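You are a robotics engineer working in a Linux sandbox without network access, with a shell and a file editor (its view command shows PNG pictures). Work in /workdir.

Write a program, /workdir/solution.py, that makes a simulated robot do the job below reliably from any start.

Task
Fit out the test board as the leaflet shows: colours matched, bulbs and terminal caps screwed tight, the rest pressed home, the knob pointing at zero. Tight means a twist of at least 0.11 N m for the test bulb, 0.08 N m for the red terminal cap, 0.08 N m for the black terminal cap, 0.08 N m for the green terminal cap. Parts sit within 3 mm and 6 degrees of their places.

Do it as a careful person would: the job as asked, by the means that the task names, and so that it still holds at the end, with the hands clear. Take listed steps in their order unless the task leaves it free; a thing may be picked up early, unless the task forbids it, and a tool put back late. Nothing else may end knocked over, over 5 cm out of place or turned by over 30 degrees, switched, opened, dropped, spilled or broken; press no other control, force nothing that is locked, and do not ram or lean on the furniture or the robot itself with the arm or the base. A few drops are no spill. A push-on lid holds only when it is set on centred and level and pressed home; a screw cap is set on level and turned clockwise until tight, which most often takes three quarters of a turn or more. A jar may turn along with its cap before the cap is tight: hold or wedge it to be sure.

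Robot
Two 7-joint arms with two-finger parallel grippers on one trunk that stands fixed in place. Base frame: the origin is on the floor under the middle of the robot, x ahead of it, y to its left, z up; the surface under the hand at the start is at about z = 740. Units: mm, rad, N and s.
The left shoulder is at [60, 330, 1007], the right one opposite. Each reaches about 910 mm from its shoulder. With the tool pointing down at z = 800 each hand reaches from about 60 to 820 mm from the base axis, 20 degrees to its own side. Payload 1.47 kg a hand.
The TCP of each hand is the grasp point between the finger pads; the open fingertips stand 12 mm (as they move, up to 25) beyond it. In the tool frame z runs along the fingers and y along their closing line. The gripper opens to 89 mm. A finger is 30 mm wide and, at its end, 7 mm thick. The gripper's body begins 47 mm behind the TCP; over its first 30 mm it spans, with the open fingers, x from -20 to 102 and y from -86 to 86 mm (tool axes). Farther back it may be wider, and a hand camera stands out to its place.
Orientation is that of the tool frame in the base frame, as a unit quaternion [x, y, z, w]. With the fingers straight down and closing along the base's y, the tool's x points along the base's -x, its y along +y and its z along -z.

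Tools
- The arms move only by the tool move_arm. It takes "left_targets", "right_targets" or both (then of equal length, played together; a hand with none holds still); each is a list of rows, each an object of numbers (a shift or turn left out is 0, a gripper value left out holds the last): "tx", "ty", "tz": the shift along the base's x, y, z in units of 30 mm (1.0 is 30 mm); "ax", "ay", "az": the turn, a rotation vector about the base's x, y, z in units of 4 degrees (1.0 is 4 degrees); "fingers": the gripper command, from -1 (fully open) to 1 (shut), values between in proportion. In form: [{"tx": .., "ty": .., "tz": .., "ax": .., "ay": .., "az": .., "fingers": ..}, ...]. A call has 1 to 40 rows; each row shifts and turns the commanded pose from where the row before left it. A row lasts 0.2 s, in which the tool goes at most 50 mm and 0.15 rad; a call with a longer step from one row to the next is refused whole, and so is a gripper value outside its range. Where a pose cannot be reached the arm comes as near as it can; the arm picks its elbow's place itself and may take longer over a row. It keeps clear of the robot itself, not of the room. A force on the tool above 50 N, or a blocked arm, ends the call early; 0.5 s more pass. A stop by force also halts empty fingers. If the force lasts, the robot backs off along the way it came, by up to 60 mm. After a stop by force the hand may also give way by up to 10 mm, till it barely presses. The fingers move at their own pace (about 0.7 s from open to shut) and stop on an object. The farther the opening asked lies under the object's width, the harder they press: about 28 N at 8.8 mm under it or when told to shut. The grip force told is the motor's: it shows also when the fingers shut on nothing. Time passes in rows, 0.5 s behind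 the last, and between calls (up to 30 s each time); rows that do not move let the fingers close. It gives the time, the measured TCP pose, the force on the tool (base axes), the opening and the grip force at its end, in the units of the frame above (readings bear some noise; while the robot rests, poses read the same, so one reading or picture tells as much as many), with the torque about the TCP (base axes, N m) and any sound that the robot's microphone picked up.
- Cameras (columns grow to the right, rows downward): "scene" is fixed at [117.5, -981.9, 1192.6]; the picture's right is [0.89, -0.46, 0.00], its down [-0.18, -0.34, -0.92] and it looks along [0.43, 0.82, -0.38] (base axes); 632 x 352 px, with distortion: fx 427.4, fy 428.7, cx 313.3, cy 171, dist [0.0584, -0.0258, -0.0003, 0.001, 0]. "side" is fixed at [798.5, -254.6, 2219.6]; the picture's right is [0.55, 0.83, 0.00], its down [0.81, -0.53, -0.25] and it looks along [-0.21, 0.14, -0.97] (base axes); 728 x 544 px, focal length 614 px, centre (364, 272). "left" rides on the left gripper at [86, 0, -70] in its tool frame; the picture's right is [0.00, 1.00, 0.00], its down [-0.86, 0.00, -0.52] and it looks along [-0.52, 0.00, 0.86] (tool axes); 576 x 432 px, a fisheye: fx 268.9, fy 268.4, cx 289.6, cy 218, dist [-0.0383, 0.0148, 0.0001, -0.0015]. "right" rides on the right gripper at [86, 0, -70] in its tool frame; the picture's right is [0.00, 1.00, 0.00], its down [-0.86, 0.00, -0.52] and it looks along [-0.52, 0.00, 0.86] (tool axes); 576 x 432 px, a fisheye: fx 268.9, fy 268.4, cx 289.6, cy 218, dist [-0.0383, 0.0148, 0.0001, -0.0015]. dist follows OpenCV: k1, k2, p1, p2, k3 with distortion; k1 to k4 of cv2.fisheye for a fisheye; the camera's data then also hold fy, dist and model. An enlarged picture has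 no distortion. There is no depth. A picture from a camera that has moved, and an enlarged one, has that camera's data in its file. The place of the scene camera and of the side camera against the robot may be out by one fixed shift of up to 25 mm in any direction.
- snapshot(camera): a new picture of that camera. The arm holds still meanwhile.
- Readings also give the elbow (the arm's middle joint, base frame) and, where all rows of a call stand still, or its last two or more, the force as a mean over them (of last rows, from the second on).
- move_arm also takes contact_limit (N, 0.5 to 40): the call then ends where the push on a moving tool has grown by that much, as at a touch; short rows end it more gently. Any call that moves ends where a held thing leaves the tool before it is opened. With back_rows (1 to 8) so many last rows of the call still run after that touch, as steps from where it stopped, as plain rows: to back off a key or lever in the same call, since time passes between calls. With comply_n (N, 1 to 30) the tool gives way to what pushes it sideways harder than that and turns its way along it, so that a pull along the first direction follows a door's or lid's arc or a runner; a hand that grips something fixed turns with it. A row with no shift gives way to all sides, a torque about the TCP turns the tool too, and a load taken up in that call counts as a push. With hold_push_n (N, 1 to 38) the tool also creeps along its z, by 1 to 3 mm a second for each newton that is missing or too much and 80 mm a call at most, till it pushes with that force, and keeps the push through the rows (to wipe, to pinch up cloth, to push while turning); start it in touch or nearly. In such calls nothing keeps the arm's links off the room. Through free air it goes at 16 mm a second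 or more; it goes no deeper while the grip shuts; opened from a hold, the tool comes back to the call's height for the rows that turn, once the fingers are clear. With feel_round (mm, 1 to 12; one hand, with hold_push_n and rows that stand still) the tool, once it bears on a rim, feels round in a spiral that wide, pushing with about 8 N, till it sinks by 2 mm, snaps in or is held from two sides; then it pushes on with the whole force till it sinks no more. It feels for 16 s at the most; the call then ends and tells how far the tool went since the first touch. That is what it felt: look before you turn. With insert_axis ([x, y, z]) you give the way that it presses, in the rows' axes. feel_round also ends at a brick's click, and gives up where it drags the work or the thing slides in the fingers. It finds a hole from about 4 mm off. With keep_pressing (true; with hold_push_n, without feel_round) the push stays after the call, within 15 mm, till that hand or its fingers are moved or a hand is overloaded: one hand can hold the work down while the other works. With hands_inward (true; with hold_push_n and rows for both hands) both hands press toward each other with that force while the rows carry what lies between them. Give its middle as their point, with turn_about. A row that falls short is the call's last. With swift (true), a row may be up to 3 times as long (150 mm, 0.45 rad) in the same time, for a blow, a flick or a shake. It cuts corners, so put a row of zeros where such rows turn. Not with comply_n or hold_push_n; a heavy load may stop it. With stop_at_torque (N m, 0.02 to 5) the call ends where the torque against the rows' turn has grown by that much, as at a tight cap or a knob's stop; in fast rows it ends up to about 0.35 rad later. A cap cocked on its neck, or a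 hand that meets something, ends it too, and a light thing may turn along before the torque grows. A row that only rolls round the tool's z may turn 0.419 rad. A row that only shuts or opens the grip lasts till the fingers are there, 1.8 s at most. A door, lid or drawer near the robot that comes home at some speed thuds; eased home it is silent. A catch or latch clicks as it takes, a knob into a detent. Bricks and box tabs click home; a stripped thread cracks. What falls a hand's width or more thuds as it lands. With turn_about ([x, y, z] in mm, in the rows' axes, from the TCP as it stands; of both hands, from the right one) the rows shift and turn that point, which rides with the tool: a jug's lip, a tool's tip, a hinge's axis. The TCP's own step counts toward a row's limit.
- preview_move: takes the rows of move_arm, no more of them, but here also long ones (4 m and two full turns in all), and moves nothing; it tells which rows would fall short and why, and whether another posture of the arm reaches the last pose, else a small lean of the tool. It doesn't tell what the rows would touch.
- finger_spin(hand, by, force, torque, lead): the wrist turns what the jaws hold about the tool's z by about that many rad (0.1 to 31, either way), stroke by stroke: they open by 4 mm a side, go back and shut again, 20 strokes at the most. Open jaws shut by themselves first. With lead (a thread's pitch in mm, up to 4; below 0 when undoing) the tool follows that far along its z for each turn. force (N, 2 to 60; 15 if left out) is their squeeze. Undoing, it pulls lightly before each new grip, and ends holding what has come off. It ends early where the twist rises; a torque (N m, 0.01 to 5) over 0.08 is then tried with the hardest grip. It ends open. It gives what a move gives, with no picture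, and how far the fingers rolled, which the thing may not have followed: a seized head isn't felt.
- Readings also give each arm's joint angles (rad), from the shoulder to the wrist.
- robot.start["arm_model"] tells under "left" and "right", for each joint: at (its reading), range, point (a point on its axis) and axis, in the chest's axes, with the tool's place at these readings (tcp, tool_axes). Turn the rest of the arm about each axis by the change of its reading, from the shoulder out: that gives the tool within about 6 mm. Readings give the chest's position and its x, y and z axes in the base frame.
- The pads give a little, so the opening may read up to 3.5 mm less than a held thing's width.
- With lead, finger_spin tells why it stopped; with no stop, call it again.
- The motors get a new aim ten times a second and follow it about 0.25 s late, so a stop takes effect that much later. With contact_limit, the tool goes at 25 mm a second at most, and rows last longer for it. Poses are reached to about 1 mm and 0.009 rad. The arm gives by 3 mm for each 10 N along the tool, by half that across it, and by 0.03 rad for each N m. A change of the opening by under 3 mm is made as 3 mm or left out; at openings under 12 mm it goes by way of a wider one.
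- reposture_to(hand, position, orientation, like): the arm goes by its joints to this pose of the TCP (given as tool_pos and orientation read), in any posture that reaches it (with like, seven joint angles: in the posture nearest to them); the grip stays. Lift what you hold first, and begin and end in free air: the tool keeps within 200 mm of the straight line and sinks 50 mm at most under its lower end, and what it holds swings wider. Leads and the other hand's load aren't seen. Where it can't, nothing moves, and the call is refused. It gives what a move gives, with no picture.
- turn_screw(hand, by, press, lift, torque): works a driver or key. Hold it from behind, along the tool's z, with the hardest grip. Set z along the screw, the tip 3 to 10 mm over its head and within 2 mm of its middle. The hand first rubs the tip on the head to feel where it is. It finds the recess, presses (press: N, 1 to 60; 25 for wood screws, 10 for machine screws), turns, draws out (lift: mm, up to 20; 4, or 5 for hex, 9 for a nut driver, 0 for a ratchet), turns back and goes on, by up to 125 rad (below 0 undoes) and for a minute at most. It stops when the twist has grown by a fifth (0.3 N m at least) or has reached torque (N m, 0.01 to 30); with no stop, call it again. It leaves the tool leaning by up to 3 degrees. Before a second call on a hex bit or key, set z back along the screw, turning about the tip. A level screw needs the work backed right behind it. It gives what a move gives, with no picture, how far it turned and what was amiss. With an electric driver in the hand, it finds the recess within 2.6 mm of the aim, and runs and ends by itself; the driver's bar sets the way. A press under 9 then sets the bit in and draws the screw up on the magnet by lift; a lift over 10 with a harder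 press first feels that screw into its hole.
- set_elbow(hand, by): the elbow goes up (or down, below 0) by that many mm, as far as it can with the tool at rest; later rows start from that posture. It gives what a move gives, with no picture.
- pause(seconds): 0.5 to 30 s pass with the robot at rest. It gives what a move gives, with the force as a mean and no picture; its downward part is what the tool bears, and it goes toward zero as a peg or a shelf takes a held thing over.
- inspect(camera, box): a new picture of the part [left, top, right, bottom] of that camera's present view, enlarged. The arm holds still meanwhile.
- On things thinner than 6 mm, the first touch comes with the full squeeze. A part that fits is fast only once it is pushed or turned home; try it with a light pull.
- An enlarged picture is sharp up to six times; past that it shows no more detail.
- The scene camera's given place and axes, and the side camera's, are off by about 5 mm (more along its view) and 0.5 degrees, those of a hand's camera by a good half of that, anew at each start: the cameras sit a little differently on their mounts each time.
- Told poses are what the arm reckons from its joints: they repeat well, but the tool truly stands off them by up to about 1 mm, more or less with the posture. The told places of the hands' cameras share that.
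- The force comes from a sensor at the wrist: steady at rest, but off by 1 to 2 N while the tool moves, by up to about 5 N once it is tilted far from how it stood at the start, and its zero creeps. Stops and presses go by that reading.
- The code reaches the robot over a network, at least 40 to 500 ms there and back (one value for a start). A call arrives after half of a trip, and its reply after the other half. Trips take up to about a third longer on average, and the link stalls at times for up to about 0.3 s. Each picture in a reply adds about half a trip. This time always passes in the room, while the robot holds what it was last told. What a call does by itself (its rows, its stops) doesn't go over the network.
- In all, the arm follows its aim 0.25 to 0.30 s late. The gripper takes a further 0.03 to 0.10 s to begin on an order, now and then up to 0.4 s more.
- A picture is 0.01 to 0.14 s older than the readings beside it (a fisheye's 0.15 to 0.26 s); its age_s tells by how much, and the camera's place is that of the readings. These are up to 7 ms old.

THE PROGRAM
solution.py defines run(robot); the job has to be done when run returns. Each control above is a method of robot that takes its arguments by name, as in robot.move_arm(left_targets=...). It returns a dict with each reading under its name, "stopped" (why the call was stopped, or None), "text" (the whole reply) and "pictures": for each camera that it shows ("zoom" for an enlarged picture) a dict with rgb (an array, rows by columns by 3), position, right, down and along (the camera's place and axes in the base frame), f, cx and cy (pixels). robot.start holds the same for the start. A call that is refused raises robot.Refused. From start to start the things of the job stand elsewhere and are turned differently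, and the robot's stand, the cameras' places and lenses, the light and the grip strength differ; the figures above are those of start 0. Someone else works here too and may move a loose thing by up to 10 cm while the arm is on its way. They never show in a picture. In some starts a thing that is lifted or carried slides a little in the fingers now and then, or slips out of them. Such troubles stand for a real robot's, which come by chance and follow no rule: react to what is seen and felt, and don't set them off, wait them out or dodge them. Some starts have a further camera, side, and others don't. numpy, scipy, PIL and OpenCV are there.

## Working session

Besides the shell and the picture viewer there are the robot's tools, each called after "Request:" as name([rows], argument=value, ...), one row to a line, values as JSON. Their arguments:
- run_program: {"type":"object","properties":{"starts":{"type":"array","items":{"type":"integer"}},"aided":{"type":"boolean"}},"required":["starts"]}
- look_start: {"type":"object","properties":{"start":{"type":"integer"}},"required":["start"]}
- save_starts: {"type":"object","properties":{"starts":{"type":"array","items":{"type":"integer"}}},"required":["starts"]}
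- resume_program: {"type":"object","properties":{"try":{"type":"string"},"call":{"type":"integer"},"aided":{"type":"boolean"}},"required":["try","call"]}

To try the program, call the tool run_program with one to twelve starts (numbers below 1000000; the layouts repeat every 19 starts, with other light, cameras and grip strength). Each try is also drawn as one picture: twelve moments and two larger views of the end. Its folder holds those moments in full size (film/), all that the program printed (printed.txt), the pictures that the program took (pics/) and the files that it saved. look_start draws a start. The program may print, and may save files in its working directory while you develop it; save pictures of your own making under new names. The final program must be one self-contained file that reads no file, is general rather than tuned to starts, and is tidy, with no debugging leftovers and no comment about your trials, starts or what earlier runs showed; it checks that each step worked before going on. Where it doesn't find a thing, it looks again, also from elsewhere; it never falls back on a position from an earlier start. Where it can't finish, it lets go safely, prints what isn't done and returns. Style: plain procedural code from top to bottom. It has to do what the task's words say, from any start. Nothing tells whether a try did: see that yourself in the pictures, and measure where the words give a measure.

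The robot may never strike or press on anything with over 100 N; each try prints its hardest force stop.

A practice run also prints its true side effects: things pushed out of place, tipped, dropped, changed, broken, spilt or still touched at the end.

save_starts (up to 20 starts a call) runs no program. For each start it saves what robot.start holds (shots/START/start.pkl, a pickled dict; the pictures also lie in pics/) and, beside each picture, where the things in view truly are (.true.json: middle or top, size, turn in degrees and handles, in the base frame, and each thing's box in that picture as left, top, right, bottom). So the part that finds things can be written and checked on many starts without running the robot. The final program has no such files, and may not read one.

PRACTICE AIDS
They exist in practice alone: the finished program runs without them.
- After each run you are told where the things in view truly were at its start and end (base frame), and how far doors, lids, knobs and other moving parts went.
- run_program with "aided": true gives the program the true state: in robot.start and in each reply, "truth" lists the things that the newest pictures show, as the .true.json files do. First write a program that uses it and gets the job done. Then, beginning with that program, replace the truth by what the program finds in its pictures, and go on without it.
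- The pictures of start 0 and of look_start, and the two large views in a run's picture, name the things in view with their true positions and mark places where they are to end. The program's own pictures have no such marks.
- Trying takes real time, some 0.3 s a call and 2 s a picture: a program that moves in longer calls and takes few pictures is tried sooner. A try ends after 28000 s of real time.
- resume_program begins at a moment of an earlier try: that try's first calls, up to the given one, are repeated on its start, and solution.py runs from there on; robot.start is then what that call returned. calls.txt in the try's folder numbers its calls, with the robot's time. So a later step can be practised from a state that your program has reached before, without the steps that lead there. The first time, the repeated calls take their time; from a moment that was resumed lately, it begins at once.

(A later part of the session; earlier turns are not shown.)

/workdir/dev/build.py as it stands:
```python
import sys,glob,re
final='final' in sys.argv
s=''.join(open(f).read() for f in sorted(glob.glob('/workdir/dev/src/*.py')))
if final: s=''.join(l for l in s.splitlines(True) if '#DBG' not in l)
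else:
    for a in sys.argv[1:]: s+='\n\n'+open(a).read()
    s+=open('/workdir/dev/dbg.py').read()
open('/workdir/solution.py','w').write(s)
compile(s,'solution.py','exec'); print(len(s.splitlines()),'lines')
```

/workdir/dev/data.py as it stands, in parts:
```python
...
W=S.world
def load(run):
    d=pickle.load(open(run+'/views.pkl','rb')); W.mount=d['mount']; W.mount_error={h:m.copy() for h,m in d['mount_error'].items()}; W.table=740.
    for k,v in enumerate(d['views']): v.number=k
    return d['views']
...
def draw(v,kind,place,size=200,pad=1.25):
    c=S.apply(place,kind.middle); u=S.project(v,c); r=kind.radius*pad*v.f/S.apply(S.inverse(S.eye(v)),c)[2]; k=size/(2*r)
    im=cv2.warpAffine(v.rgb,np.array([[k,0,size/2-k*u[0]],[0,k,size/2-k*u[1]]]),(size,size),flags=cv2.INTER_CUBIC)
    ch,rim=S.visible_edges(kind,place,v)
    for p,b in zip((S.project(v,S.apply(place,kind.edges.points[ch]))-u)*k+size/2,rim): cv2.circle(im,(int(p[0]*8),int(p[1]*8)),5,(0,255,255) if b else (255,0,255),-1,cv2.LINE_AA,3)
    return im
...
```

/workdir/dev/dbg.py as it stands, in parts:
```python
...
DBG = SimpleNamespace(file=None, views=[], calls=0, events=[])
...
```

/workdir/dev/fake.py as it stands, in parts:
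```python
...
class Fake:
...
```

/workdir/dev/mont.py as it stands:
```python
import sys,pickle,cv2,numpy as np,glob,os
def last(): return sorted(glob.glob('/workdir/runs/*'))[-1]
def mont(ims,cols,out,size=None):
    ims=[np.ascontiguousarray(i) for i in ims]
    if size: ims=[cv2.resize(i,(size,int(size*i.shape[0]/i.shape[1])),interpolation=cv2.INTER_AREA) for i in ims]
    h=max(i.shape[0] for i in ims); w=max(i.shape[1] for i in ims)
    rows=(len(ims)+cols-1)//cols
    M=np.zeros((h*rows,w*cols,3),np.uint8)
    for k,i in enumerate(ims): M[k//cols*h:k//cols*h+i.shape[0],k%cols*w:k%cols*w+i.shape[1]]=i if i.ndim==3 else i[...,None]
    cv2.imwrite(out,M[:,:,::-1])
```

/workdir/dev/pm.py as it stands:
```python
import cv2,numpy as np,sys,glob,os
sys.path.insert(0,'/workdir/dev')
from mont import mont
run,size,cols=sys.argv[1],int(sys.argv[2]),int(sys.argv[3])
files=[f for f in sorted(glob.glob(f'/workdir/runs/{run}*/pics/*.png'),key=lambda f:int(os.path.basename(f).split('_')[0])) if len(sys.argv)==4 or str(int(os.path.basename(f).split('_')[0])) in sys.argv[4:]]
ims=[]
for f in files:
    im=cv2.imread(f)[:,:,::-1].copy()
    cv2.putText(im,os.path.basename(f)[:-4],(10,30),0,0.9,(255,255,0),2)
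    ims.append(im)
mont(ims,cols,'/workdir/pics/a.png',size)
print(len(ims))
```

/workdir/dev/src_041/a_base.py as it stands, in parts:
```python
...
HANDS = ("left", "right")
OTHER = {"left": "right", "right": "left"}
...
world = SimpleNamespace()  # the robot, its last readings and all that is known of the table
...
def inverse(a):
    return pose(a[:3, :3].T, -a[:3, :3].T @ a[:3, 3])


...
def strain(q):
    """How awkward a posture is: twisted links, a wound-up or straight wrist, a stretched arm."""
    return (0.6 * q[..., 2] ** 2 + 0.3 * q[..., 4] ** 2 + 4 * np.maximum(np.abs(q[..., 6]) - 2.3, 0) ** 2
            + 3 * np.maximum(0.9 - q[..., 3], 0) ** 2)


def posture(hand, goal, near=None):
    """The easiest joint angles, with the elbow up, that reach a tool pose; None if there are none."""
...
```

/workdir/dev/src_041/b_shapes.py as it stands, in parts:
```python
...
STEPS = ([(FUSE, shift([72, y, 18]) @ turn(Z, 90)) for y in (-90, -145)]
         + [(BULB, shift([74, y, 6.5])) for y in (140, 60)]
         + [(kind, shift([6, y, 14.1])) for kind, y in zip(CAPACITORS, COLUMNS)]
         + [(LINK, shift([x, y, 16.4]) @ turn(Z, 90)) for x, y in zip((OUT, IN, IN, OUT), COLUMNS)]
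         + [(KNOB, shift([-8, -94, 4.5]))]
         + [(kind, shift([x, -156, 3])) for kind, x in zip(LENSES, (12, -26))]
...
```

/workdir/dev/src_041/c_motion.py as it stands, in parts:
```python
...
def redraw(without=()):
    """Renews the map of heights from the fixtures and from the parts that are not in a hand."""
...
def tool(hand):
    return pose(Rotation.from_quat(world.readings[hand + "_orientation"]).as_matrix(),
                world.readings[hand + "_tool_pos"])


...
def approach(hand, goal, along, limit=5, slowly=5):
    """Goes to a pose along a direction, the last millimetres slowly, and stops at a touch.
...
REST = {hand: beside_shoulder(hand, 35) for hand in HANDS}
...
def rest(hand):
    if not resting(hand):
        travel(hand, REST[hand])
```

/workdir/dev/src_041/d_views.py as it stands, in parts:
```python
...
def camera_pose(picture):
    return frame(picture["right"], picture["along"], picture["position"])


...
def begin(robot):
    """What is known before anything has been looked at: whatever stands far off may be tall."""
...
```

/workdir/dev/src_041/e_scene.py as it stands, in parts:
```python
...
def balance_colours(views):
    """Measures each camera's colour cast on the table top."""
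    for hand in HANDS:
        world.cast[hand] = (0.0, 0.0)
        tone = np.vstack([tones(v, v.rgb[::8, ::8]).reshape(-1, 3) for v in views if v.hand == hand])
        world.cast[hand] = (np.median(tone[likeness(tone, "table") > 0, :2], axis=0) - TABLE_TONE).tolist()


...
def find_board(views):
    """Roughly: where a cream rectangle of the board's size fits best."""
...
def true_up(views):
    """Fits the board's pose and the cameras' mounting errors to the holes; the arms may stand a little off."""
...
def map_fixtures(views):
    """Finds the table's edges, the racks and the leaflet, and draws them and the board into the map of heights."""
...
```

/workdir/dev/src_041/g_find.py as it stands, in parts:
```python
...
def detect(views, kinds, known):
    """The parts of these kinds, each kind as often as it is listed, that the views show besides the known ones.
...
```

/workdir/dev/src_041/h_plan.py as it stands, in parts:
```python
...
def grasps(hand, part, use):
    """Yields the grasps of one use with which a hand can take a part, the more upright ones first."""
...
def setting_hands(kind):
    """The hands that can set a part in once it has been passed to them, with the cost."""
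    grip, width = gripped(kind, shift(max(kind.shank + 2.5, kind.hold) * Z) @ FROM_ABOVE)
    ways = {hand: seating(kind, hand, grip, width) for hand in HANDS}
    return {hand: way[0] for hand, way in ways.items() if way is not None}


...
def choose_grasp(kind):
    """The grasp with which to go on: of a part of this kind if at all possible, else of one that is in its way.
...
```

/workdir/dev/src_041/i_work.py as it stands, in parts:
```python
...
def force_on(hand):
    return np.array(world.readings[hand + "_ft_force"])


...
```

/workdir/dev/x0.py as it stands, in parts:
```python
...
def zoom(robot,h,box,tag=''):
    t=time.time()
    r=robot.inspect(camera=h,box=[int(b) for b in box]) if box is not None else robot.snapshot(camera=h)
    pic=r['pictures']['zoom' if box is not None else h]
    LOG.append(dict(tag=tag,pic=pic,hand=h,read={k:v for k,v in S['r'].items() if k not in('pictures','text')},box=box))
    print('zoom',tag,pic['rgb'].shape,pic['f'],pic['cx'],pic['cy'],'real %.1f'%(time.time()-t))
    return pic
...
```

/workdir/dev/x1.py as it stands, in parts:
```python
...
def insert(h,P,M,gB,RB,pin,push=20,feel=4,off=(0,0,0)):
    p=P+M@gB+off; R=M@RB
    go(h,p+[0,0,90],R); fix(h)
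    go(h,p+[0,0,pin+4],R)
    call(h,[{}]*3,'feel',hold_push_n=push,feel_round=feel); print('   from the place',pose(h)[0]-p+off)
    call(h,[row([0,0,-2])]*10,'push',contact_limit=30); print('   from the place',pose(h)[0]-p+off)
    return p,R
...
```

View /workdir/pics/a.png

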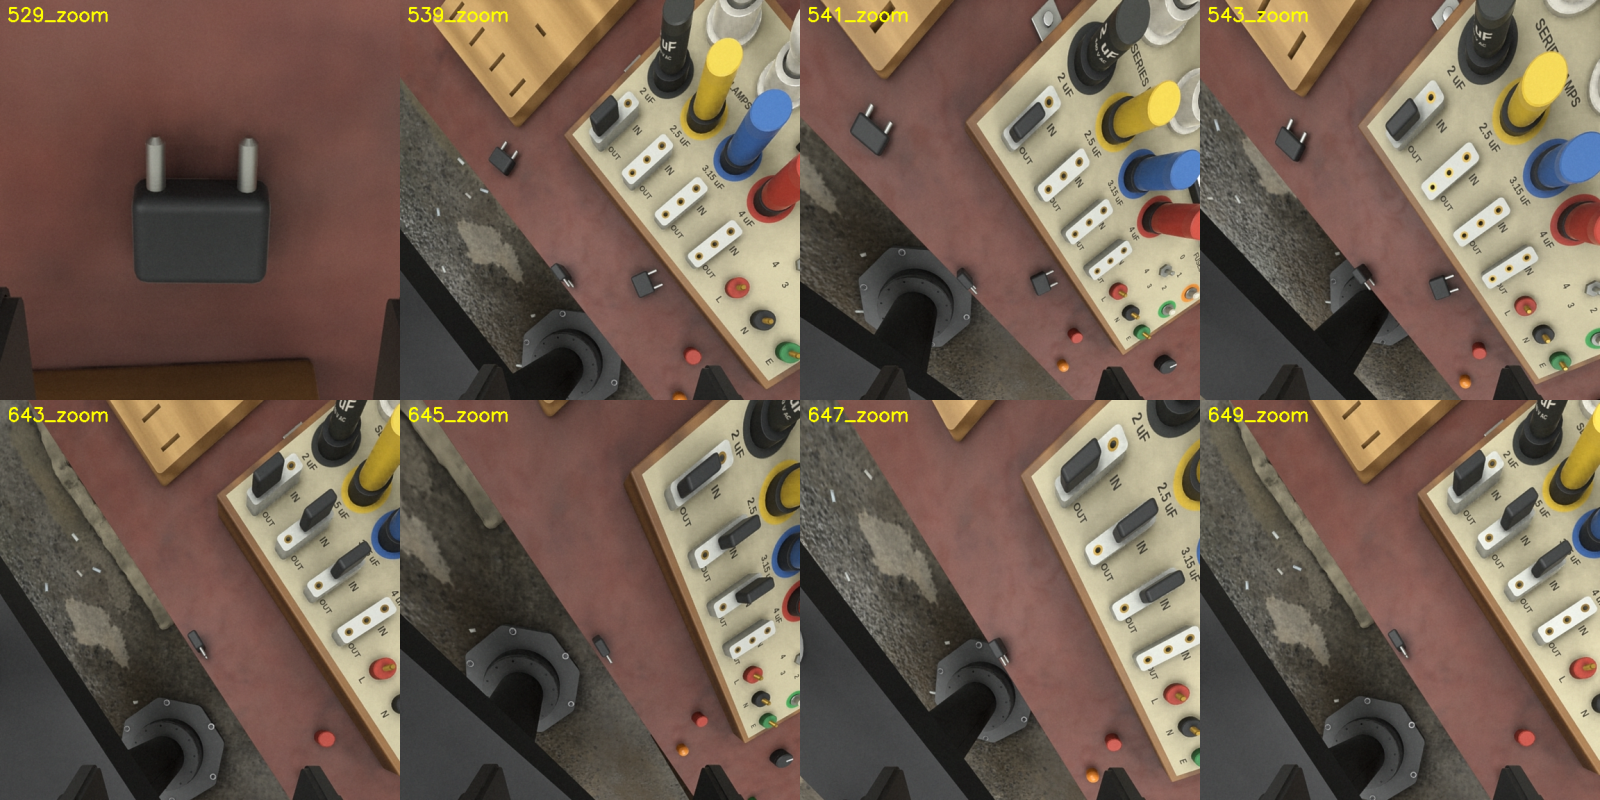

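```bash
cd /workdir && python3 dev/build.py && cat > dev/raw.py <<'E'
"""rebuild the world from a run of the final build (no debug files)"""
import sys; sys.path.insert(0,'/workdir/dev')
from data import *
from fake import Fake
S.event=lambda *a,**k:None
def rawview(run,call,hand=None,width=89):
    j=json.load(open(f'{run}/pics/{call:03d}_zoom.json')); told=S.camera_pose(j)
    if hand is None:
        def c(h):
            q=S.posture(h,told@S.inverse(W.mount[h])); return 99 if q is None else S.strain(q)+abs(q[6])
        hand=min(S.HANDS,key=c)
    return S.SimpleNamespace(hand=hand,rgb=cv2.imread(f'{run}/pics/{call:03d}_zoom.png')[:,:,::-1].copy(),f=j['f'],told=told,centre=np.array([j['cx'],j['cy']]),
        hands={hand:(told@S.inverse(W.mount[hand]),width),S.OTHER[hand]:(S.REST[S.OTHER[hand]],89)},number=call)
def rawscene(run):
    n=int(run.split('start')[1]); robot=Fake(n%19); S.begin(robot)
    calls=sorted(int(f.split('/')[-1].split('_')[0]) for f in glob.glob(run+'/pics/*_zoom.png'))
    V=[rawview(run,c,h) for c,h in zip(calls,['left']*12+['right']*16+['left']*4)]
    S.balance_colours(V[:24]); S.find_board(V[:24]); S.map_fixtures(V[:24]); print('true_up',S.true_up(V)); S.map_fixtures(V[:24])
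    for h in S.HANDS: S.rest(h)
    return V
def seated(count):
    W.steps=list(S.STEPS[count:]); return [S.SimpleNamespace(kind=k,pose=W.board@s,fit=1,grip={},done=True,setbacks=0) for k,s in S.STEPS[:count]]
E
cat > /tmp/t312.py <<'E'
import sys; sys.path.insert(0,'/workdir/dev')
from raw import *
run='runs/041_start312'; V=rawscene(run); S.DBG.file=sys.stdout
print(W.table_top)
W.parts=seated(11); S.redraw()
L=[rawview(run,c) for c in (643,645,647)]; print([v.hand for v in L])
P=S.detect(L,[S.LINK],W.parts); W.parts+=P; p=P[0]; print(p.pose)
mont([draw(v,S.LINK,p.pose,400) for v in L],3,'/workdir/pics/a.png')
S.redraw([p]); st=S.setting_hands(S.LINK); print(st)
for h in S.HANDS:
    for use in ('axial','side','foot','carry'):
        G=list(S.islice(S.grasps(h,p,use),12)); print(h,use,[(round(g.cost),round(g.width)) for g in G])
print(S.choose_grasp(S.LINK))
E
OMP_NUM_THREADS=1 python3 /tmp/t312.py | cut -c1-220
```

```text
2393 lines
true_up True
[[ 344.   -556.    739.16]
 [ 344.    644.    739.16]
 [1044.   -556.    739.16]
 [1044.    644.    739.16]]
['right', 'right', 'right']
[2 7]     maybe  link [ 527.15 -256.41  745.29] axis [-0.99  0.13 -0.  ] score 941.56 0.80 1.00 fit 0.53 pl 1.00 merit 0.53
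[2 7]     maybe  link [ 522.91 -258.11  745.3 ] axis [-0.44  0.9   0.  ] score 933.83 0.83 1.00 fit 0.75 pl 1.00 merit 0.75
[2 7]     maybe  link [ 515.46 -255.16  745.24] axis [ 1.   -0.09  0.  ] score 930.82 0.77 1.00 fit 0.47 pl 1.00 merit 0.47
[2 7]     maybe  link [ 520.87 -251.94  745.33] axis [ 0.22 -0.98  0.  ] score 904.56 0.80 1.00 fit 0.69 pl 1.00 merit 0.67
[2 7]     maybe  link [ 514.47 -250.47  745.02] axis [0.7  0.71 0.  ] score 888.06 0.75 1.00 fit 0.45 pl 1.00 merit 0.43
[2 7]     leaning link 0.47 0.49 3.15 [0.21 0.01 2.2 ]
[2 7]     maybe  link [347.36 112.09 745.31] axis [0.06 1.   0.  ] score 211.13 0.50 0.51 fit 0.47 pl 1.00 merit 0.39
[2 7]     maybe  link [347.83 124.03 745.18] axis [-0. -1.  0.] score 169.19 0.40 0.51 fit 0.27 pl 1.00 merit 0.20
[2 7]     maybe T link [356.21 111.2  755.02] axis [ 0.03  1.   -0.  ] score 307.44 0.64 0.95 fit 0.96 pl 1.00 merit 0.96
[2 7]     maybe T link [356.44 123.03 753.88] axis [-0.02 -1.    0.02] score 230.61 0.49 0.96 fit 0.48 pl 1.00 merit 0.42
[2 7]     maybe T link [347.43 111.48 760.26] axis [ 0.07  0.98 -0.18] score 266.95 0.58 0.52 fit 0.39 pl 0.80 merit 0.29
[2 7]     maybe T link [347.41 111.47 757.5 ] axis [0.05 0.97 0.25] score 256.42 0.56 0.51 fit 0.33 pl 0.80 merit 0.24
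[2 7]     maybe T link [356.33 113.95 759.82] axis [ 0.01 -0.03 -1.  ] score 211.77 0.44 0.98 fit 0.60 pl 0.80 merit 0.40
[2 7]   found link [356.21 111.2  755.02] axis [ 0.03  1.   -0.  ] share 0.64 fit 0.96
[[ -1.     0.     0.03 356.08]
 [  0.03   0.     1.   106.2 ]
 [  0.     1.    -0.   755.03]
 [  0.     0.     0.     1.  ]]
{'left': np.float64(0.19256373982455743), 'right': np.float64(0.1815831065548697)}
left axial []
left side []
left foot []
left carry [(4, 12), (4, 12), (5, 12), (5, 12), (9, 12), (9, 12), (9, 12), (8, 12), (13, 12), (13, 12), (13, 12), (11, 12)]
right axial []
right side []
right foot []
right carry [(2, 12), (2, 12), (5, 12), (5, 12), (5, 12), (6, 12), (8, 12), (9, 12), (9, 12), (8, 12), (13, 12), (13, 12)]
None
```

View /workdir/pics/a.png

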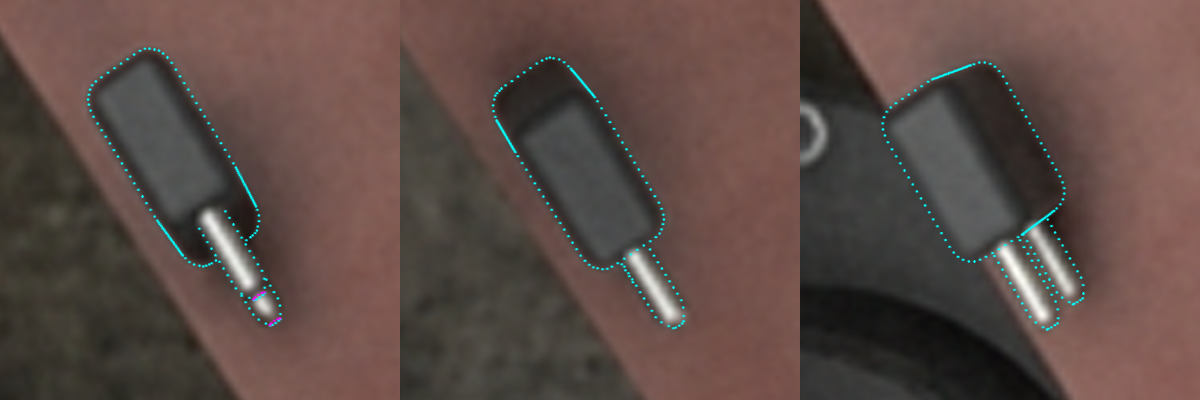

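```bash
cd /workdir && sed -n 165,300p runs/041_start310/calls.txt | awk '{printf "%s:%s %s | ", $1,$2,substr($4,1,7)}'; python3 dev/pm.py 041_start310 330 5 $(awk '$1>=170 && $1<=290 && $4=="inspect"{print $1}' runs/041_start310/calls.txt)
```

```text
165:357.4 move_ar | 166:359.3 move_ar | 167:361.8 move_ar | 168:364.4 repostu | 169:364.8 inspect | 170:370.0 move_ar | 171:372.1 move_ar | 172:374.5 move_ar | 173:377.0 repostu | 174:377.4 inspect | 175:381.6 move_ar | 176:383.2 move_ar | 177:384.7 move_ar | 178:386.2 move_ar | 179:387.9 move_ar | 180:389.4 move_ar | 181:391.0 move_ar | 182:392.6 move_ar | 183:394.1 move_ar | 184:394.5 inspect | 185:396.1 move_ar | 186:397.6 move_ar | 187:471.1 finger_ | 188:473.2 move_ar | 189:474.7 move_ar | 190:480.4 move_ar | 191:482.3 move_ar | 192:483.9 move_ar | 193:488.9 repostu | 194:489.4 inspect | 195:494.6 move_ar | 196:496.4 move_ar | 197:498.8 move_ar | 198:501.1 repostu | 199:502.8 move_ar | 200:505.0 repostu | 201:505.4 inspect | 202:506.0 inspect | 203:511.6 move_ar | 204:513.7 move_ar | 205:515.0 move_ar | 206:517.4 move_ar | 207:517.9 inspect | 208:518.5 inspect | 209:522.5 repostu | 210:525.8 repostu | 211:526.2 inspect | 212:530.5 move_ar | 213:532.0 move_ar | 214:533.6 move_ar | 215:535.1 move_ar | 216:536.7 move_ar | 217:554.2 move_ar | 218:554.6 inspect | 219:557.1 move_ar | 220:558.6 move_ar | 221:561.4 repostu | 222:564.8 repostu | 223:566.4 move_ar | 224:566.8 inspect | 225:567.3 inspect | 226:568.1 inspect | 227:572.6 repostu | 228:576.9 repostu | 229:578.9 repostu | 230:580.3 repostu | 231:581.8 repostu | 232:583.2 repostu | 233:583.7 inspect | 234:589.0 move_ar | 235:590.4 move_ar | 236:592.5 move_ar | 237:596.0 move_ar | 238:597.7 move_ar | 239:598.2 inspect | 240:600.0 move_ar | 241:602.9 repostu | 242:603.3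 inspect | 243:605.8 move_ar | 244:606.2 inspect | 245:608.5 move_ar | 246:608.9 inspect | 247:612.5 move_ar | 248:615.3 move_ar | 249:615.7 inspect | 250:620.9 move_ar | 251:622.4 move_ar | 252:624.7 move_ar | 253:628.0 repostu | 254:630.1 move_ar | 255:633.4 repostu | 256:633.9 inspect | 257:634.4 inspect | 258:640.4 move_ar | 259:642.5 move_ar | 260:644.0 move_ar | 261:646.4 move_ar | 262:646.8 inspect | 263:647.5 inspect | 264:651.5 repostu | 265:654.2 repostu | 266:656.0 move_ar | 267:656.3 inspect | 268:659.9 move_ar | 269:661.5 move_ar | 270:663.1 move_ar | 271:664.7 move_ar | 272:666.2 move_ar | 273:667.8 move_ar | 274:669.4 move_ar | 275:670.9 move_ar | 276:672.4 move_ar | 277:673.9 move_ar | 278:674.3 inspect | 279:676.2 move_ar | 280:677.8 move_ar | 281:751.4 finger_ | 282:753.5 move_ar | 283:755.0 move_ar | 284:756.5 move_ar | 285:758.5 move_ar | 286:761.4 repostu | 287:763.1 move_ar | 288:766.5 repostu | 289:766.9 inspect | 290:770.1 move_ar | 291:770.5 inspect | 292:773.8 move_ar | 293:774.2 inspect | 294:776.9 move_ar | 295:777.3 inspect | 296:780.5 move_ar | 297:780.9 inspect | 298:784.1 move_ar | 299:784.5 inspect | 300:786.8 repostu | 2
```

View /workdir/pics/a.png

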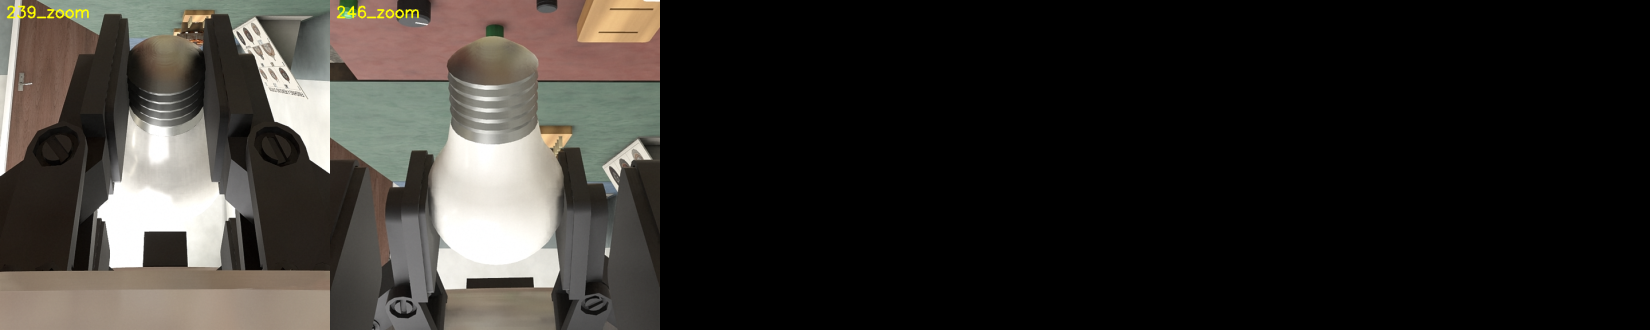

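```bash
cd /workdir && cat > dev/e9.py <<'E'
def run(robot):
    print(robot.start["text"])
    world.robot, world.readings, world.sounds = robot, robot.start, []
    hand = min(HANDS, key=lambda h: tool(h)[2, 3])
    goal = tool(hand).copy(); goal[2, 3] = 870.5
    for k in range(3):
        approach(hand, goal, -Z, limit=4, slowly=29)
        print(k, tool(hand)[:3, 3], force_on(hand), world.readings["stopped"])
E
python3 dev/build.py dev/e9.py
cat > dev/pc.py <<'E'
"""pictures by call number: pc.py RUN SIZE COLS FIRST LAST"""
import cv2,numpy as np,sys,glob,os
sys.path.insert(0,'/workdir/dev')
from mont import mont
run,size,cols,a,b=sys.argv[1],*map(int,sys.argv[2:6])
files=sorted(glob.glob(f'/workdir/runs/{run}/pics/*zoom.png'),key=lambda f:int(os.path.basename(f).split('_')[0]))
calls=[int(l.split()[0]) for l in open(f'/workdir/runs/{run}/calls.txt') if 'inspect' in l]
ims=[]
for f,c in zip(files,calls):
    if a<=c<=b:
        im=cv2.imread(f)[:,:,::-1].copy(); cv2.putText(im,f'{c} ({os.path.basename(f)[:-9]})',(10,30),0,0.9,(255,255,0),2); ims.append(im)
mont(ims,cols,'/workdir/pics/a.png',size); print(len(ims))
E
python3 dev/pc.py 041_start310 330 5 207 278
```

```text
2403 lines
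19
```

Request:
resume_program(try="041_start310", call=284)

```text
start 310: the program crashed; ended at 765 s after 3 calls; force stops 0; side effects: none; picture: runs/042_start310/film.png
truly, at the start (base frame, mm): test bulb middle [560.0, 325.0, 782.0], turned -90.0 degrees; test bulb middle [701.0, 272.0, 759.0], turned 29.0 degrees; fuse carrier middle [311.0, -230.0, 752.0], turned 30.0 degrees; fuse carrier middle [536.0, -513.0, 752.0], turned 99.0 degrees; black capacitor middle [521.0, 432.0, 752.0], turned 160.0 degrees; shorting link middle [413.0, 159.0, 746.0], turned -106.0 degrees; yellow capacitor middle [305.0, 408.0, 753.0], turned 61.0 degrees; shorting link middle [288.0, 307.0, 746.0], turned 1.0 degrees; blue capacitor middle [440.0, 423.0, 755.0], turned 139.0 degrees; shorting link middle [699.0, 142.0, 746.0], turned 92.0 degrees; red capacitor middle [311.0, 151.0, 756.0], turned -118.0 degrees; shorting link middle [243.0, -94.0, 746.0], turned -173.0 degrees; regulator knob middle [356.0, -385.0, 749.0], turned -116.0 degrees; orange lens middle [542.0, -286.0, 748.0], turned 175.0 degrees; green lens middle [295.0, -379.0, 748.0], turned 96.0 degrees; red terminal cap middle [381.0, -297.0, 749.0], turned 61.0 degrees
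truly, at the end (base frame, mm): test bulb middle [549.0, 85.0, 816.0], turned -111.0 degrees; test bulb middle [549.0, 5.0, 816.0], turned -64.0 degrees; fuse carrier middle [546.0, -145.0, 797.0], turned 90.0 degrees; fuse carrier middle [547.0, -200.0, 796.0], turned 90.0 degrees; black capacitor middle [521.0, 432.0, 752.0], turned 160.0 degrees; shorting link middle [413.0, 159.0, 746.0], turned -106.0 degrees; yellow capacitor middle [305.0, 408.0, 753.0], turned 61.0 degrees; shorting link middle [288.0, 307.0, 746.0], turned 1.0 degrees; blue capacitor middle [440.0, 423.0, 755.0], turned 139.0 degrees; shorting link middle [699.0, 142.0, 746.0], turned 92.0 degrees; red capacitor middle [317.0, 147.0, 756.0], turned -28.0 degrees; shorting link middle [243.0, -94.0, 746.0], turned -173.0 degrees; regulator knob middle [356.0, -385.0, 749.0], turned -116.0 degrees; orange lens middle [542.0, -286.0, 748.0], turned 175.0 degrees; green lens middle [295.0, -379.0, 748.0], turned 96.0 degrees; red terminal cap middle [381.0, -297.0, 749.0], turned 61.0 degrees
time: 756.4
left_tool_pos: [549.1, 5.4, 902.9]
left_orientation: [-0.183, 0.983, -0.001, -0.01]
left_ft_force: [0.6, 0.6, 1.2]
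left_ft_torque: [-0.07, 0.13, 0.0]
left_width: 0.0
left_gripper_force: 23.0
left_joint angles: [0.11, 0.527, 0.586, 1.606, -0.297, 1.115, -2.004]
left_elbow: [241.2, 281.0, 1238.2]
right_tool_pos: [428.4, -57.5, 978.4]
right_orientation: [-0.653, 0.654, 0.271, 0.269]
right_ft_force: [-1.2, -0.7, -1.1]
right_ft_torque: [0.06, -0.07, -0.07]
right_width: 46.0
right_gripper_force: 0.0
right_joint angles: [0.642, -0.209, -0.262, 2.402, 0.944, 0.864, 1.339]
right_elbow: [59.1, -347.9, 1304.0]
left joints allow a turn about the tool's z of: [1.396, -5.411]
chest position: [0.0, -0.1, 1006.9]
chest axes: [[1.0, 0.0, 0.0], [0.0, 1.0, 0.0], [0.0, 0.0, 1.0]]
stopped in row 3 (left hand): the force on the tool changed by as much as was asked (hand on the other arm); the commanded pose now lies on the row's line, as far along as the tool got
0 [550.4   6.5 894. ] [2.3 1.2 1.5] stopped in row 10 (left hand): the force on the tool changed by as much as was asked (hand on the other arm); the commanded pose now lies on the row's line, as far along as the tool got
1 [549.2   6.  894.6] [2.1 1.  1.1] stopped in row 11 (left hand): the force on the tool changed by as much as was asked (hand on the other arm); the commanded pose now lies on the row's line, as far along as the tool got
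2 [548.3   3.7 896.3] [2.5 1.1 0.8] stopped in row 9 (left hand): the force on the tool changed by as much as was asked (hand on the other arm); the commanded pose now lies on the row's line, as far along as the tool got
Traceback (most recent call last):
  File "solution.py", line 2402, in run
    pickle.dump(dict(views=DBG.views, mount=world.mount, mount_error=world.mount_error), open("views.pkl", "wb"))
                                            ^^^^^^^^^^^
AttributeError: 'types.SimpleNamespace' object has no attribute 'mount'
```

View /workdir/pics/a.png

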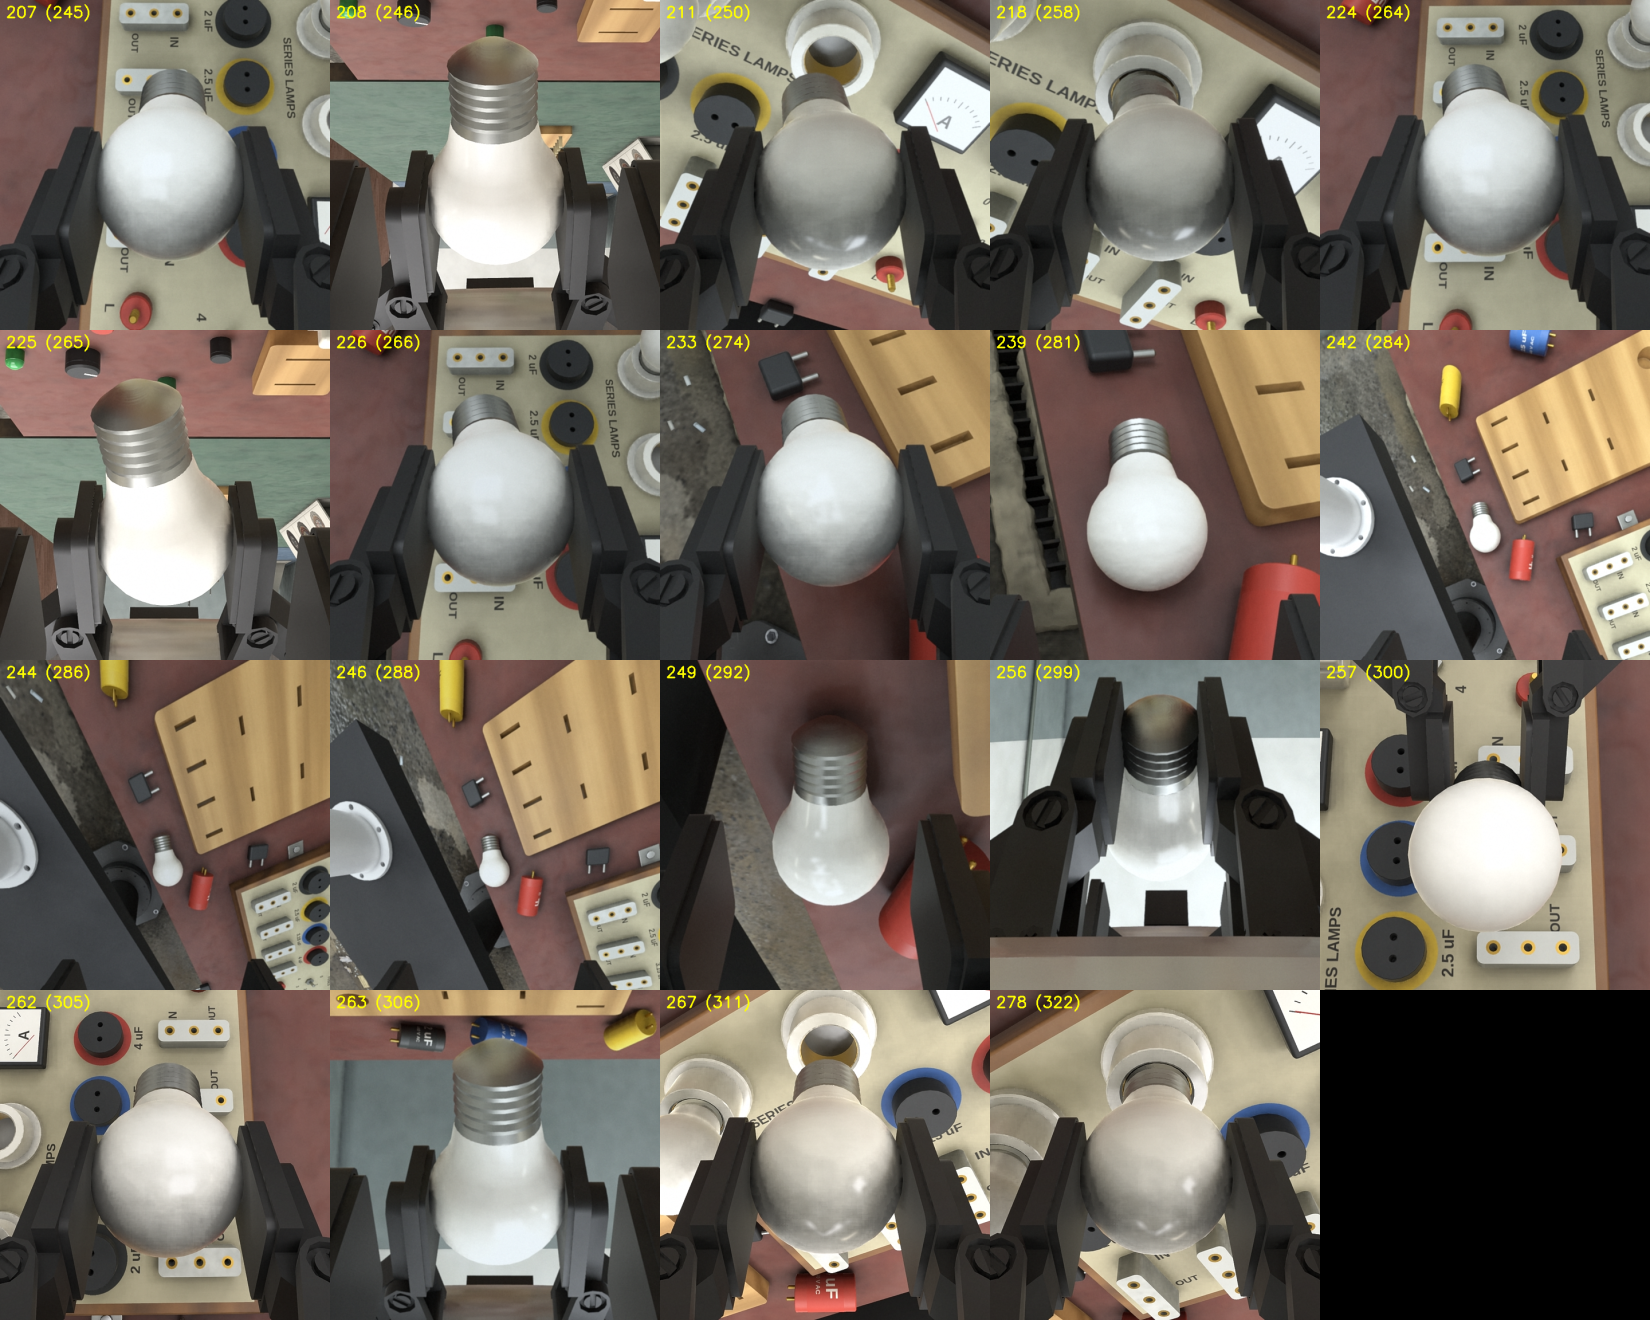

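```bash
cd /workdir && grep -ho "as much as was asked ([^)]*)\|limit at [0-9]* N ([^)]*)\|stopped[^|]*blocked[^|]*" runs/0[234]*/log.txt | sort | uniq -c; grep -l "other arm" runs/0[234]*/log.txt; grep -h "SETBACK" runs/0{25,31,34,40}*/log.txt | sed 's/^\[[0-9 ]*\] SETBACK //' | sort | uniq -c | sort -rn; grep -h "grip bulb" runs/0{25,31,34,40}*/log.txt | grep SLID | cut -c1-150; cat dev/ev.py
```

```text
      3 as much as was asked (hand on the other arm)
     10 limit at 50 N (the readings are from after the stop)
runs/031_start67/log.txt
runs/042_start310/log.txt
      9 the rack of the black capacitor cannot be held 
      5 the link had to be dragged free 
      5 the black capacitor is not where it was
      3 the yellow capacitor could not be picked up 
      3 the right hand was stopped on its way 
      3 the link could not be picked up
      3 the bulb has to be taken otherwise
      3 the black capacitor has to be taken otherwise
      3 the black capacitor had to be dragged free 
      2 the yellow capacitor did not go in
      2 the red terminal cap has to be taken otherwise
      2 the red capacitor did not go in 
      2 the link could not be picked up 
      2 the green terminal cap slipped out of the fingers 
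      2 the green lens slipped out of the fingers 
      2 the fuse slipped out of the fingers
      2 the bulb is not where it was
      2 the black capacitor slipped out of the fingers 
      2 the black capacitor is not held as it should be
      2 the black capacitor could not be picked up 
      2 the black capacitor could not be picked up
      2 the black capacitor could not be passed on
      1 the yellow capacitor did not go in 
      1 the yellow capacitor could not be picked up
      1 the right hand was stopped on its way
      1 the link slipped out of the fingers
      1 the link has to be taken otherwise 
      1 the link had to be dragged free
      1 the link cannot be reached
      1 the left hand was stopped on its way
      1 the knob slipped out of the fingers
      1 the green terminal cap could not be picked up 
      1 the bulb cannot be reached 
      1 the blue capacitor did not go in
      1 the blue capacitor could not be picked up 
      1 the blue capacitor could not be picked up
      1 the black capacitor slipped out of the fingers
      1 the black capacitor is not where it was 
      1 the black capacitor has to be taken otherwise 
      1 the black capacitor did not go in
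      1 something is in the way of the bulb
[211 508]   grip bulb left 1 fit 0.75 foot moved [-0.85  0.    2.19] turned [ 0.   -1.25  0.  ] SLID
[227 545]   grip bulb right 2 fit 0.60 foot moved [-2.88  0.34  0.26] turned [-0.04 -0.61 -0.57] SLID
[233 557]   grip bulb left 2 fit 0.57 foot moved [-1.78  0.05  3.77] turned [ 0.03  0.36 -0.07] SLID
[187 367]   grip bulb left 1 fit 0.80 foot moved [-0.87  0.    1.91] turned [-0.  -1.4  0. ] SLID
[224 436]   grip bulb left 1 fit 0.86 foot moved [-2.1   0.    0.63] turned [-0.   -1.56 -0.  ] SLID
[203 368]   grip bulb right 2 fit 0.68 foot moved [0.22 0.49 2.24] turned [-0.41  0.68  0.11] SLID
[248 513]   grip bulb left 2 fit 0.65 foot moved [0.17 0.48 1.98] turned [ 0.07 -0.73  0.23] SLID
[473 1022]   grip bulb left 1 fit 1.12 foot moved [-2.35 -0.   -8.41] turned [ -0.   -10.27   0.  ] SLID
[497 1072]   grip bulb right 2 fit 0.66 foot moved [ 0.38 -0.1   2.43] turned [-0.04 -1.19 -1.15] SLID
[235 531]   grip bulb left 1 fit 0.67 foot moved [-2.48  0.    4.89] turned [-0.   -3.85  0.  ] SLID
[250 561]   grip bulb right 2 fit 0.91 foot moved [-1.46  0.03  1.69] turned [ 0.05 -0.77  1.  ] SLID
[204 465]   grip bulb left 2 fit 0.68 foot moved [0.83 0.25 2.33] turned [-0.25 -0.36 -0.19] SLID
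[210 476]   grip bulb right 2 fit 0.69 foot moved [ 1.19  0.66 -1.99] turned [-0.52 -0.13  0.01] SLID
[200 417]   grip bulb left 1 fit 0.75 foot moved [-1.03  0.    2.4 ] turned [-0.   -1.04 -0.  ] SLID
[170 363]   grip bulb left 1 fit 0.70 foot moved [-1.81  0.    4.58] turned [ 0.   -4.47  0.  ] SLID
[190 406]   grip bulb right 2 fit 0.79 foot moved [0.79 0.41 2.99] turned [-0.23 -0.64 -0.13] SLID
[248 604]   grip bulb right 2 fit 0.83 foot moved [0.65 0.59 2.55] turned [-0.2  -0.48 -0.24] SLID
[194 398]   grip bulb left 1 fit 0.78 foot moved [-1.5   0.    4.01] turned [ 0.   -3.41 -0.  ] SLID
[279 642]   grip bulb left 1 fit 0.78 foot moved [-1.63  0.    1.31] turned [-0.   -1.12  0.  ] SLID
[509 1163]   grip bulb left 2 fit 0.71 foot moved [-0.91  0.95  1.83] turned [-0.11 -0.69 -0.16] SLID
[567 1360]   grip bulb right 2 fit 0.65 foot moved [-1.11  0.05  2.2 ] turned [-0.08 -1.09  0.67] SLID
[247 586]   grip bulb right 2 fit 0.87 foot moved [ 1.33 -0.16  2.16] turned [-0.01 -0.39  0.  ] SLID
[253 598]   grip bulb left 2 fit 0.85 foot moved [ 1.35  0.41 -1.78] turned [-0.12  0.54  0.05] SLID
[195 489]   grip bulb left 2 fit 0.96 foot moved [-1.45  0.3   1.66] turned [-0.06 -0.78 -0.65] SLID
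[219 493]   grip bulb right 2 fit 0.68 foot moved [ 0.45 -0.03  2.23] turned [0.04 2.17 0.31] SLID
[225 504]   grip bulb left 2 fit 0.62 foot moved [ 1.46  0.53 -1.54] turned [-0.15  0.82  0.  ] SLID
[190 369]   grip bulb right 2 fit 0.68 foot moved [0.6  0.05 2.13] turned [-0.03 -0.74  0.68] SLID
[243 543]   grip bulb right 2 fit 0.76 foot moved [-2.37  0.06  1.2 ] turned [ 0.   -1.64 -0.43] SLID
[260 571]   grip bulb left 1 fit 0.72 foot moved [-1.93  0.    0.66] turned [-0.   -1.57 -0.  ] SLID
[225 486]   grip bulb left 1 fit 0.69 foot moved [-6.32 -0.    0.4 ] turned [-0.   -5.85 -0.  ] SLID
[185 379]   grip bulb left 1 fit 0.80 foot moved [-0.8  -0.    3.74] turned [-0.   -1.65  0.  ] SLID
[209 430]   grip bulb left 2 fit 0.68 foot moved [-0.48  0.5   1.94] turned [-0.26  1.1   0.06] SLID
[342 634]   grip bulb right 1 fit 0.75 foot moved [-1.15  0.   -1.65] turned [ 0.   -0.88  0.  ] SLID
[446 884]   grip bulb right 2 fit 0.76 foot moved [1.95 0.71 1.87] turned [-0.08 -0.98  0.63] SLID
import sys; sys.path.insert(0,'/workdir/dev')
from data import *
K={k.name:k for k in S.KINDS}
def events(run):
    out=[]
    with open(run+'/events.pkl','rb') as f:
        while True:
            try: out.append(pickle.load(f))
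            except EOFError: return out
def setup(run):
    W.fixtures=np.full(S.MAP_SHAPE,740,np.float32)
    V=load(run); files=sorted(glob.glob(run+'/pics/*_zoom.png'),key=lambda f:int(f.split('/')[-1].split('_')[0]))
    def get(k):
        V[k].rgb=cv2.imread(files[k])[:,:,::-1].copy(); return V[k]
    me=W.mount_error; W.cast={}; S.balance_colours([get(k) for k in range(24)]); W.mount_error=me
    return get
def label(im,t): cv2.putText(im,t,(2,11),0,0.38,(255,255,0),1,cv2.LINE_AA); return im
if __name__=='__main__':
    run,size,cols=sys.argv[1],int(sys.argv[2]),int(sys.argv[3]); get=setup(run); calls=[int(a) for a in sys.argv[4:]]
    ims=[label(draw(get(k),K[e['kind']],e['pose'],size),f"{e['call']} {e['name']} {e['fit']:.2f}") for e in events(run) if e['call'] in calls for k in e['views']]
    mont(ims,cols,'/workdir/pics/a.png')
```

```bash
cd /workdir && grep -B8 -A6 "other arm" runs/031_start67/log.txt | grep -v "maybe\|pins" | cut -c1-260
```

```text
[638 1408] PUT knob left [ 266.   -242.    739.66] z [ 0.05 -0.3  -0.95]
[640 1412]       bore knob 136 -0.91 0.03
[640 1412]   grip knob left 1 fit 1.17 foot moved [-0.93 -0.    0.06] turned [-0.   -2.08  0.  ] 
[641 1415]    > move_arm left {'contact_limit': 4} [ 265.4 -234.6  792.1] F [0.4, 0.2, 0.7] w 0.00 stopped in row 8 (left hand): the held thing left the tool; the commanded pose is now the measured one
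[642 1416]    > move_arm left {'contact_limit': 4} [ 265.  -234.7  787.5] F [0.4, 0.3, 1.1] w 0.00 stopped in row 4 (left hand): the force on the tool changed by as much as was asked
[643 1418]    > move_arm left {'contact_limit': 4} [ 264.9 -235.1  787.6] F [0.3, 0.0, 0.8] w 0.00 stopped in row 2 (left hand): the force on the tool changed by as much as was asked
[644 1419]    > move_arm left {'contact_limit': 4} [ 264.7 -234.8  787.5] F [0.2, 1.0, 2.4] w 0.00 stopped in row 3 (left hand): the force on the tool changed by as much as was asked
[644 1419] SETBACK the knob slipped out of the fingers
[646 1423]    > move_arm left {} [ 248.7 -232.7  928.1] F [0.5, 0.1, 0.6] w 88.80 left hand out of reach, approached as far as the arm can: row 5 (row 5: the arm would meet the other arm; short by 4.0 mm and 0.0 rad)
[647 1424]    > move_arm left {} [ 248.5 -233.   929.1] F [0.4, 0.3, 0.6] w 88.80 left hand out of reach, approached as far as the arm can: row 1 (row 1: the arm would meet the other arm; short by 19.0 mm and 0.035 rad)
[647 1424] look failed [ 264.7  -234.8   739.66]
[648 1425]    > move_arm left {} [ 248.5 -233.   929. ] F [0.4, 0.4, 0.7] w 88.80 left hand out of reach, approached as far as the arm can: row 1 (row 1: the arm would meet the other arm; short by 23.0 mm and 0.07 rad)
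[649 1426]    > move_arm left {} [ 248.5 -233.   929.1] F [0.5, 0.4, 0.6] w 88.80 left hand out of reach, approached as far as the arm can: row 1 (row 1: the arm would meet the other arm; short by 23.0 mm and 0.07 rad)
[649 1426] look failed [ 264.7  -234.8   739.66]
[650 1427]    > move_arm left {} [ 248.5 -233.   929.1] F [0.4, 0.3, 0.6] w 88.80 left hand out of reach, approached as far as the arm can: row 1 (row 1: the arm would meet the other arm; short by 27.0 mm and 0.105 rad)
[651 1428]    > move_arm left {} [ 248.5 -233.   929.1] F [0.5, 0.4, 0.7] w 88.80 left hand out of reach, approached as far as the arm can: row 1 (row 1: the arm would meet the other arm; short by 27.0 mm and 0.105 rad)
[651 1428] look failed [ 264.7  -234.8   739.66]
[651 1428] look failed [ 264.7  -234.8   739.66]
[655 1433]       bore black terminal cap 138 -0.94 -0.01
[655 1433]       bore black terminal cap 137 -0.84 0.00
[655 1433]   stock black terminal cap [ 322.09 -339.43  748.51] 1.07 1.02 (np.float64(0.8212503258991567), np.float64(0.6079034516161131))
[655 1433]       bore orange lens 137 -1.00 -0.22
```

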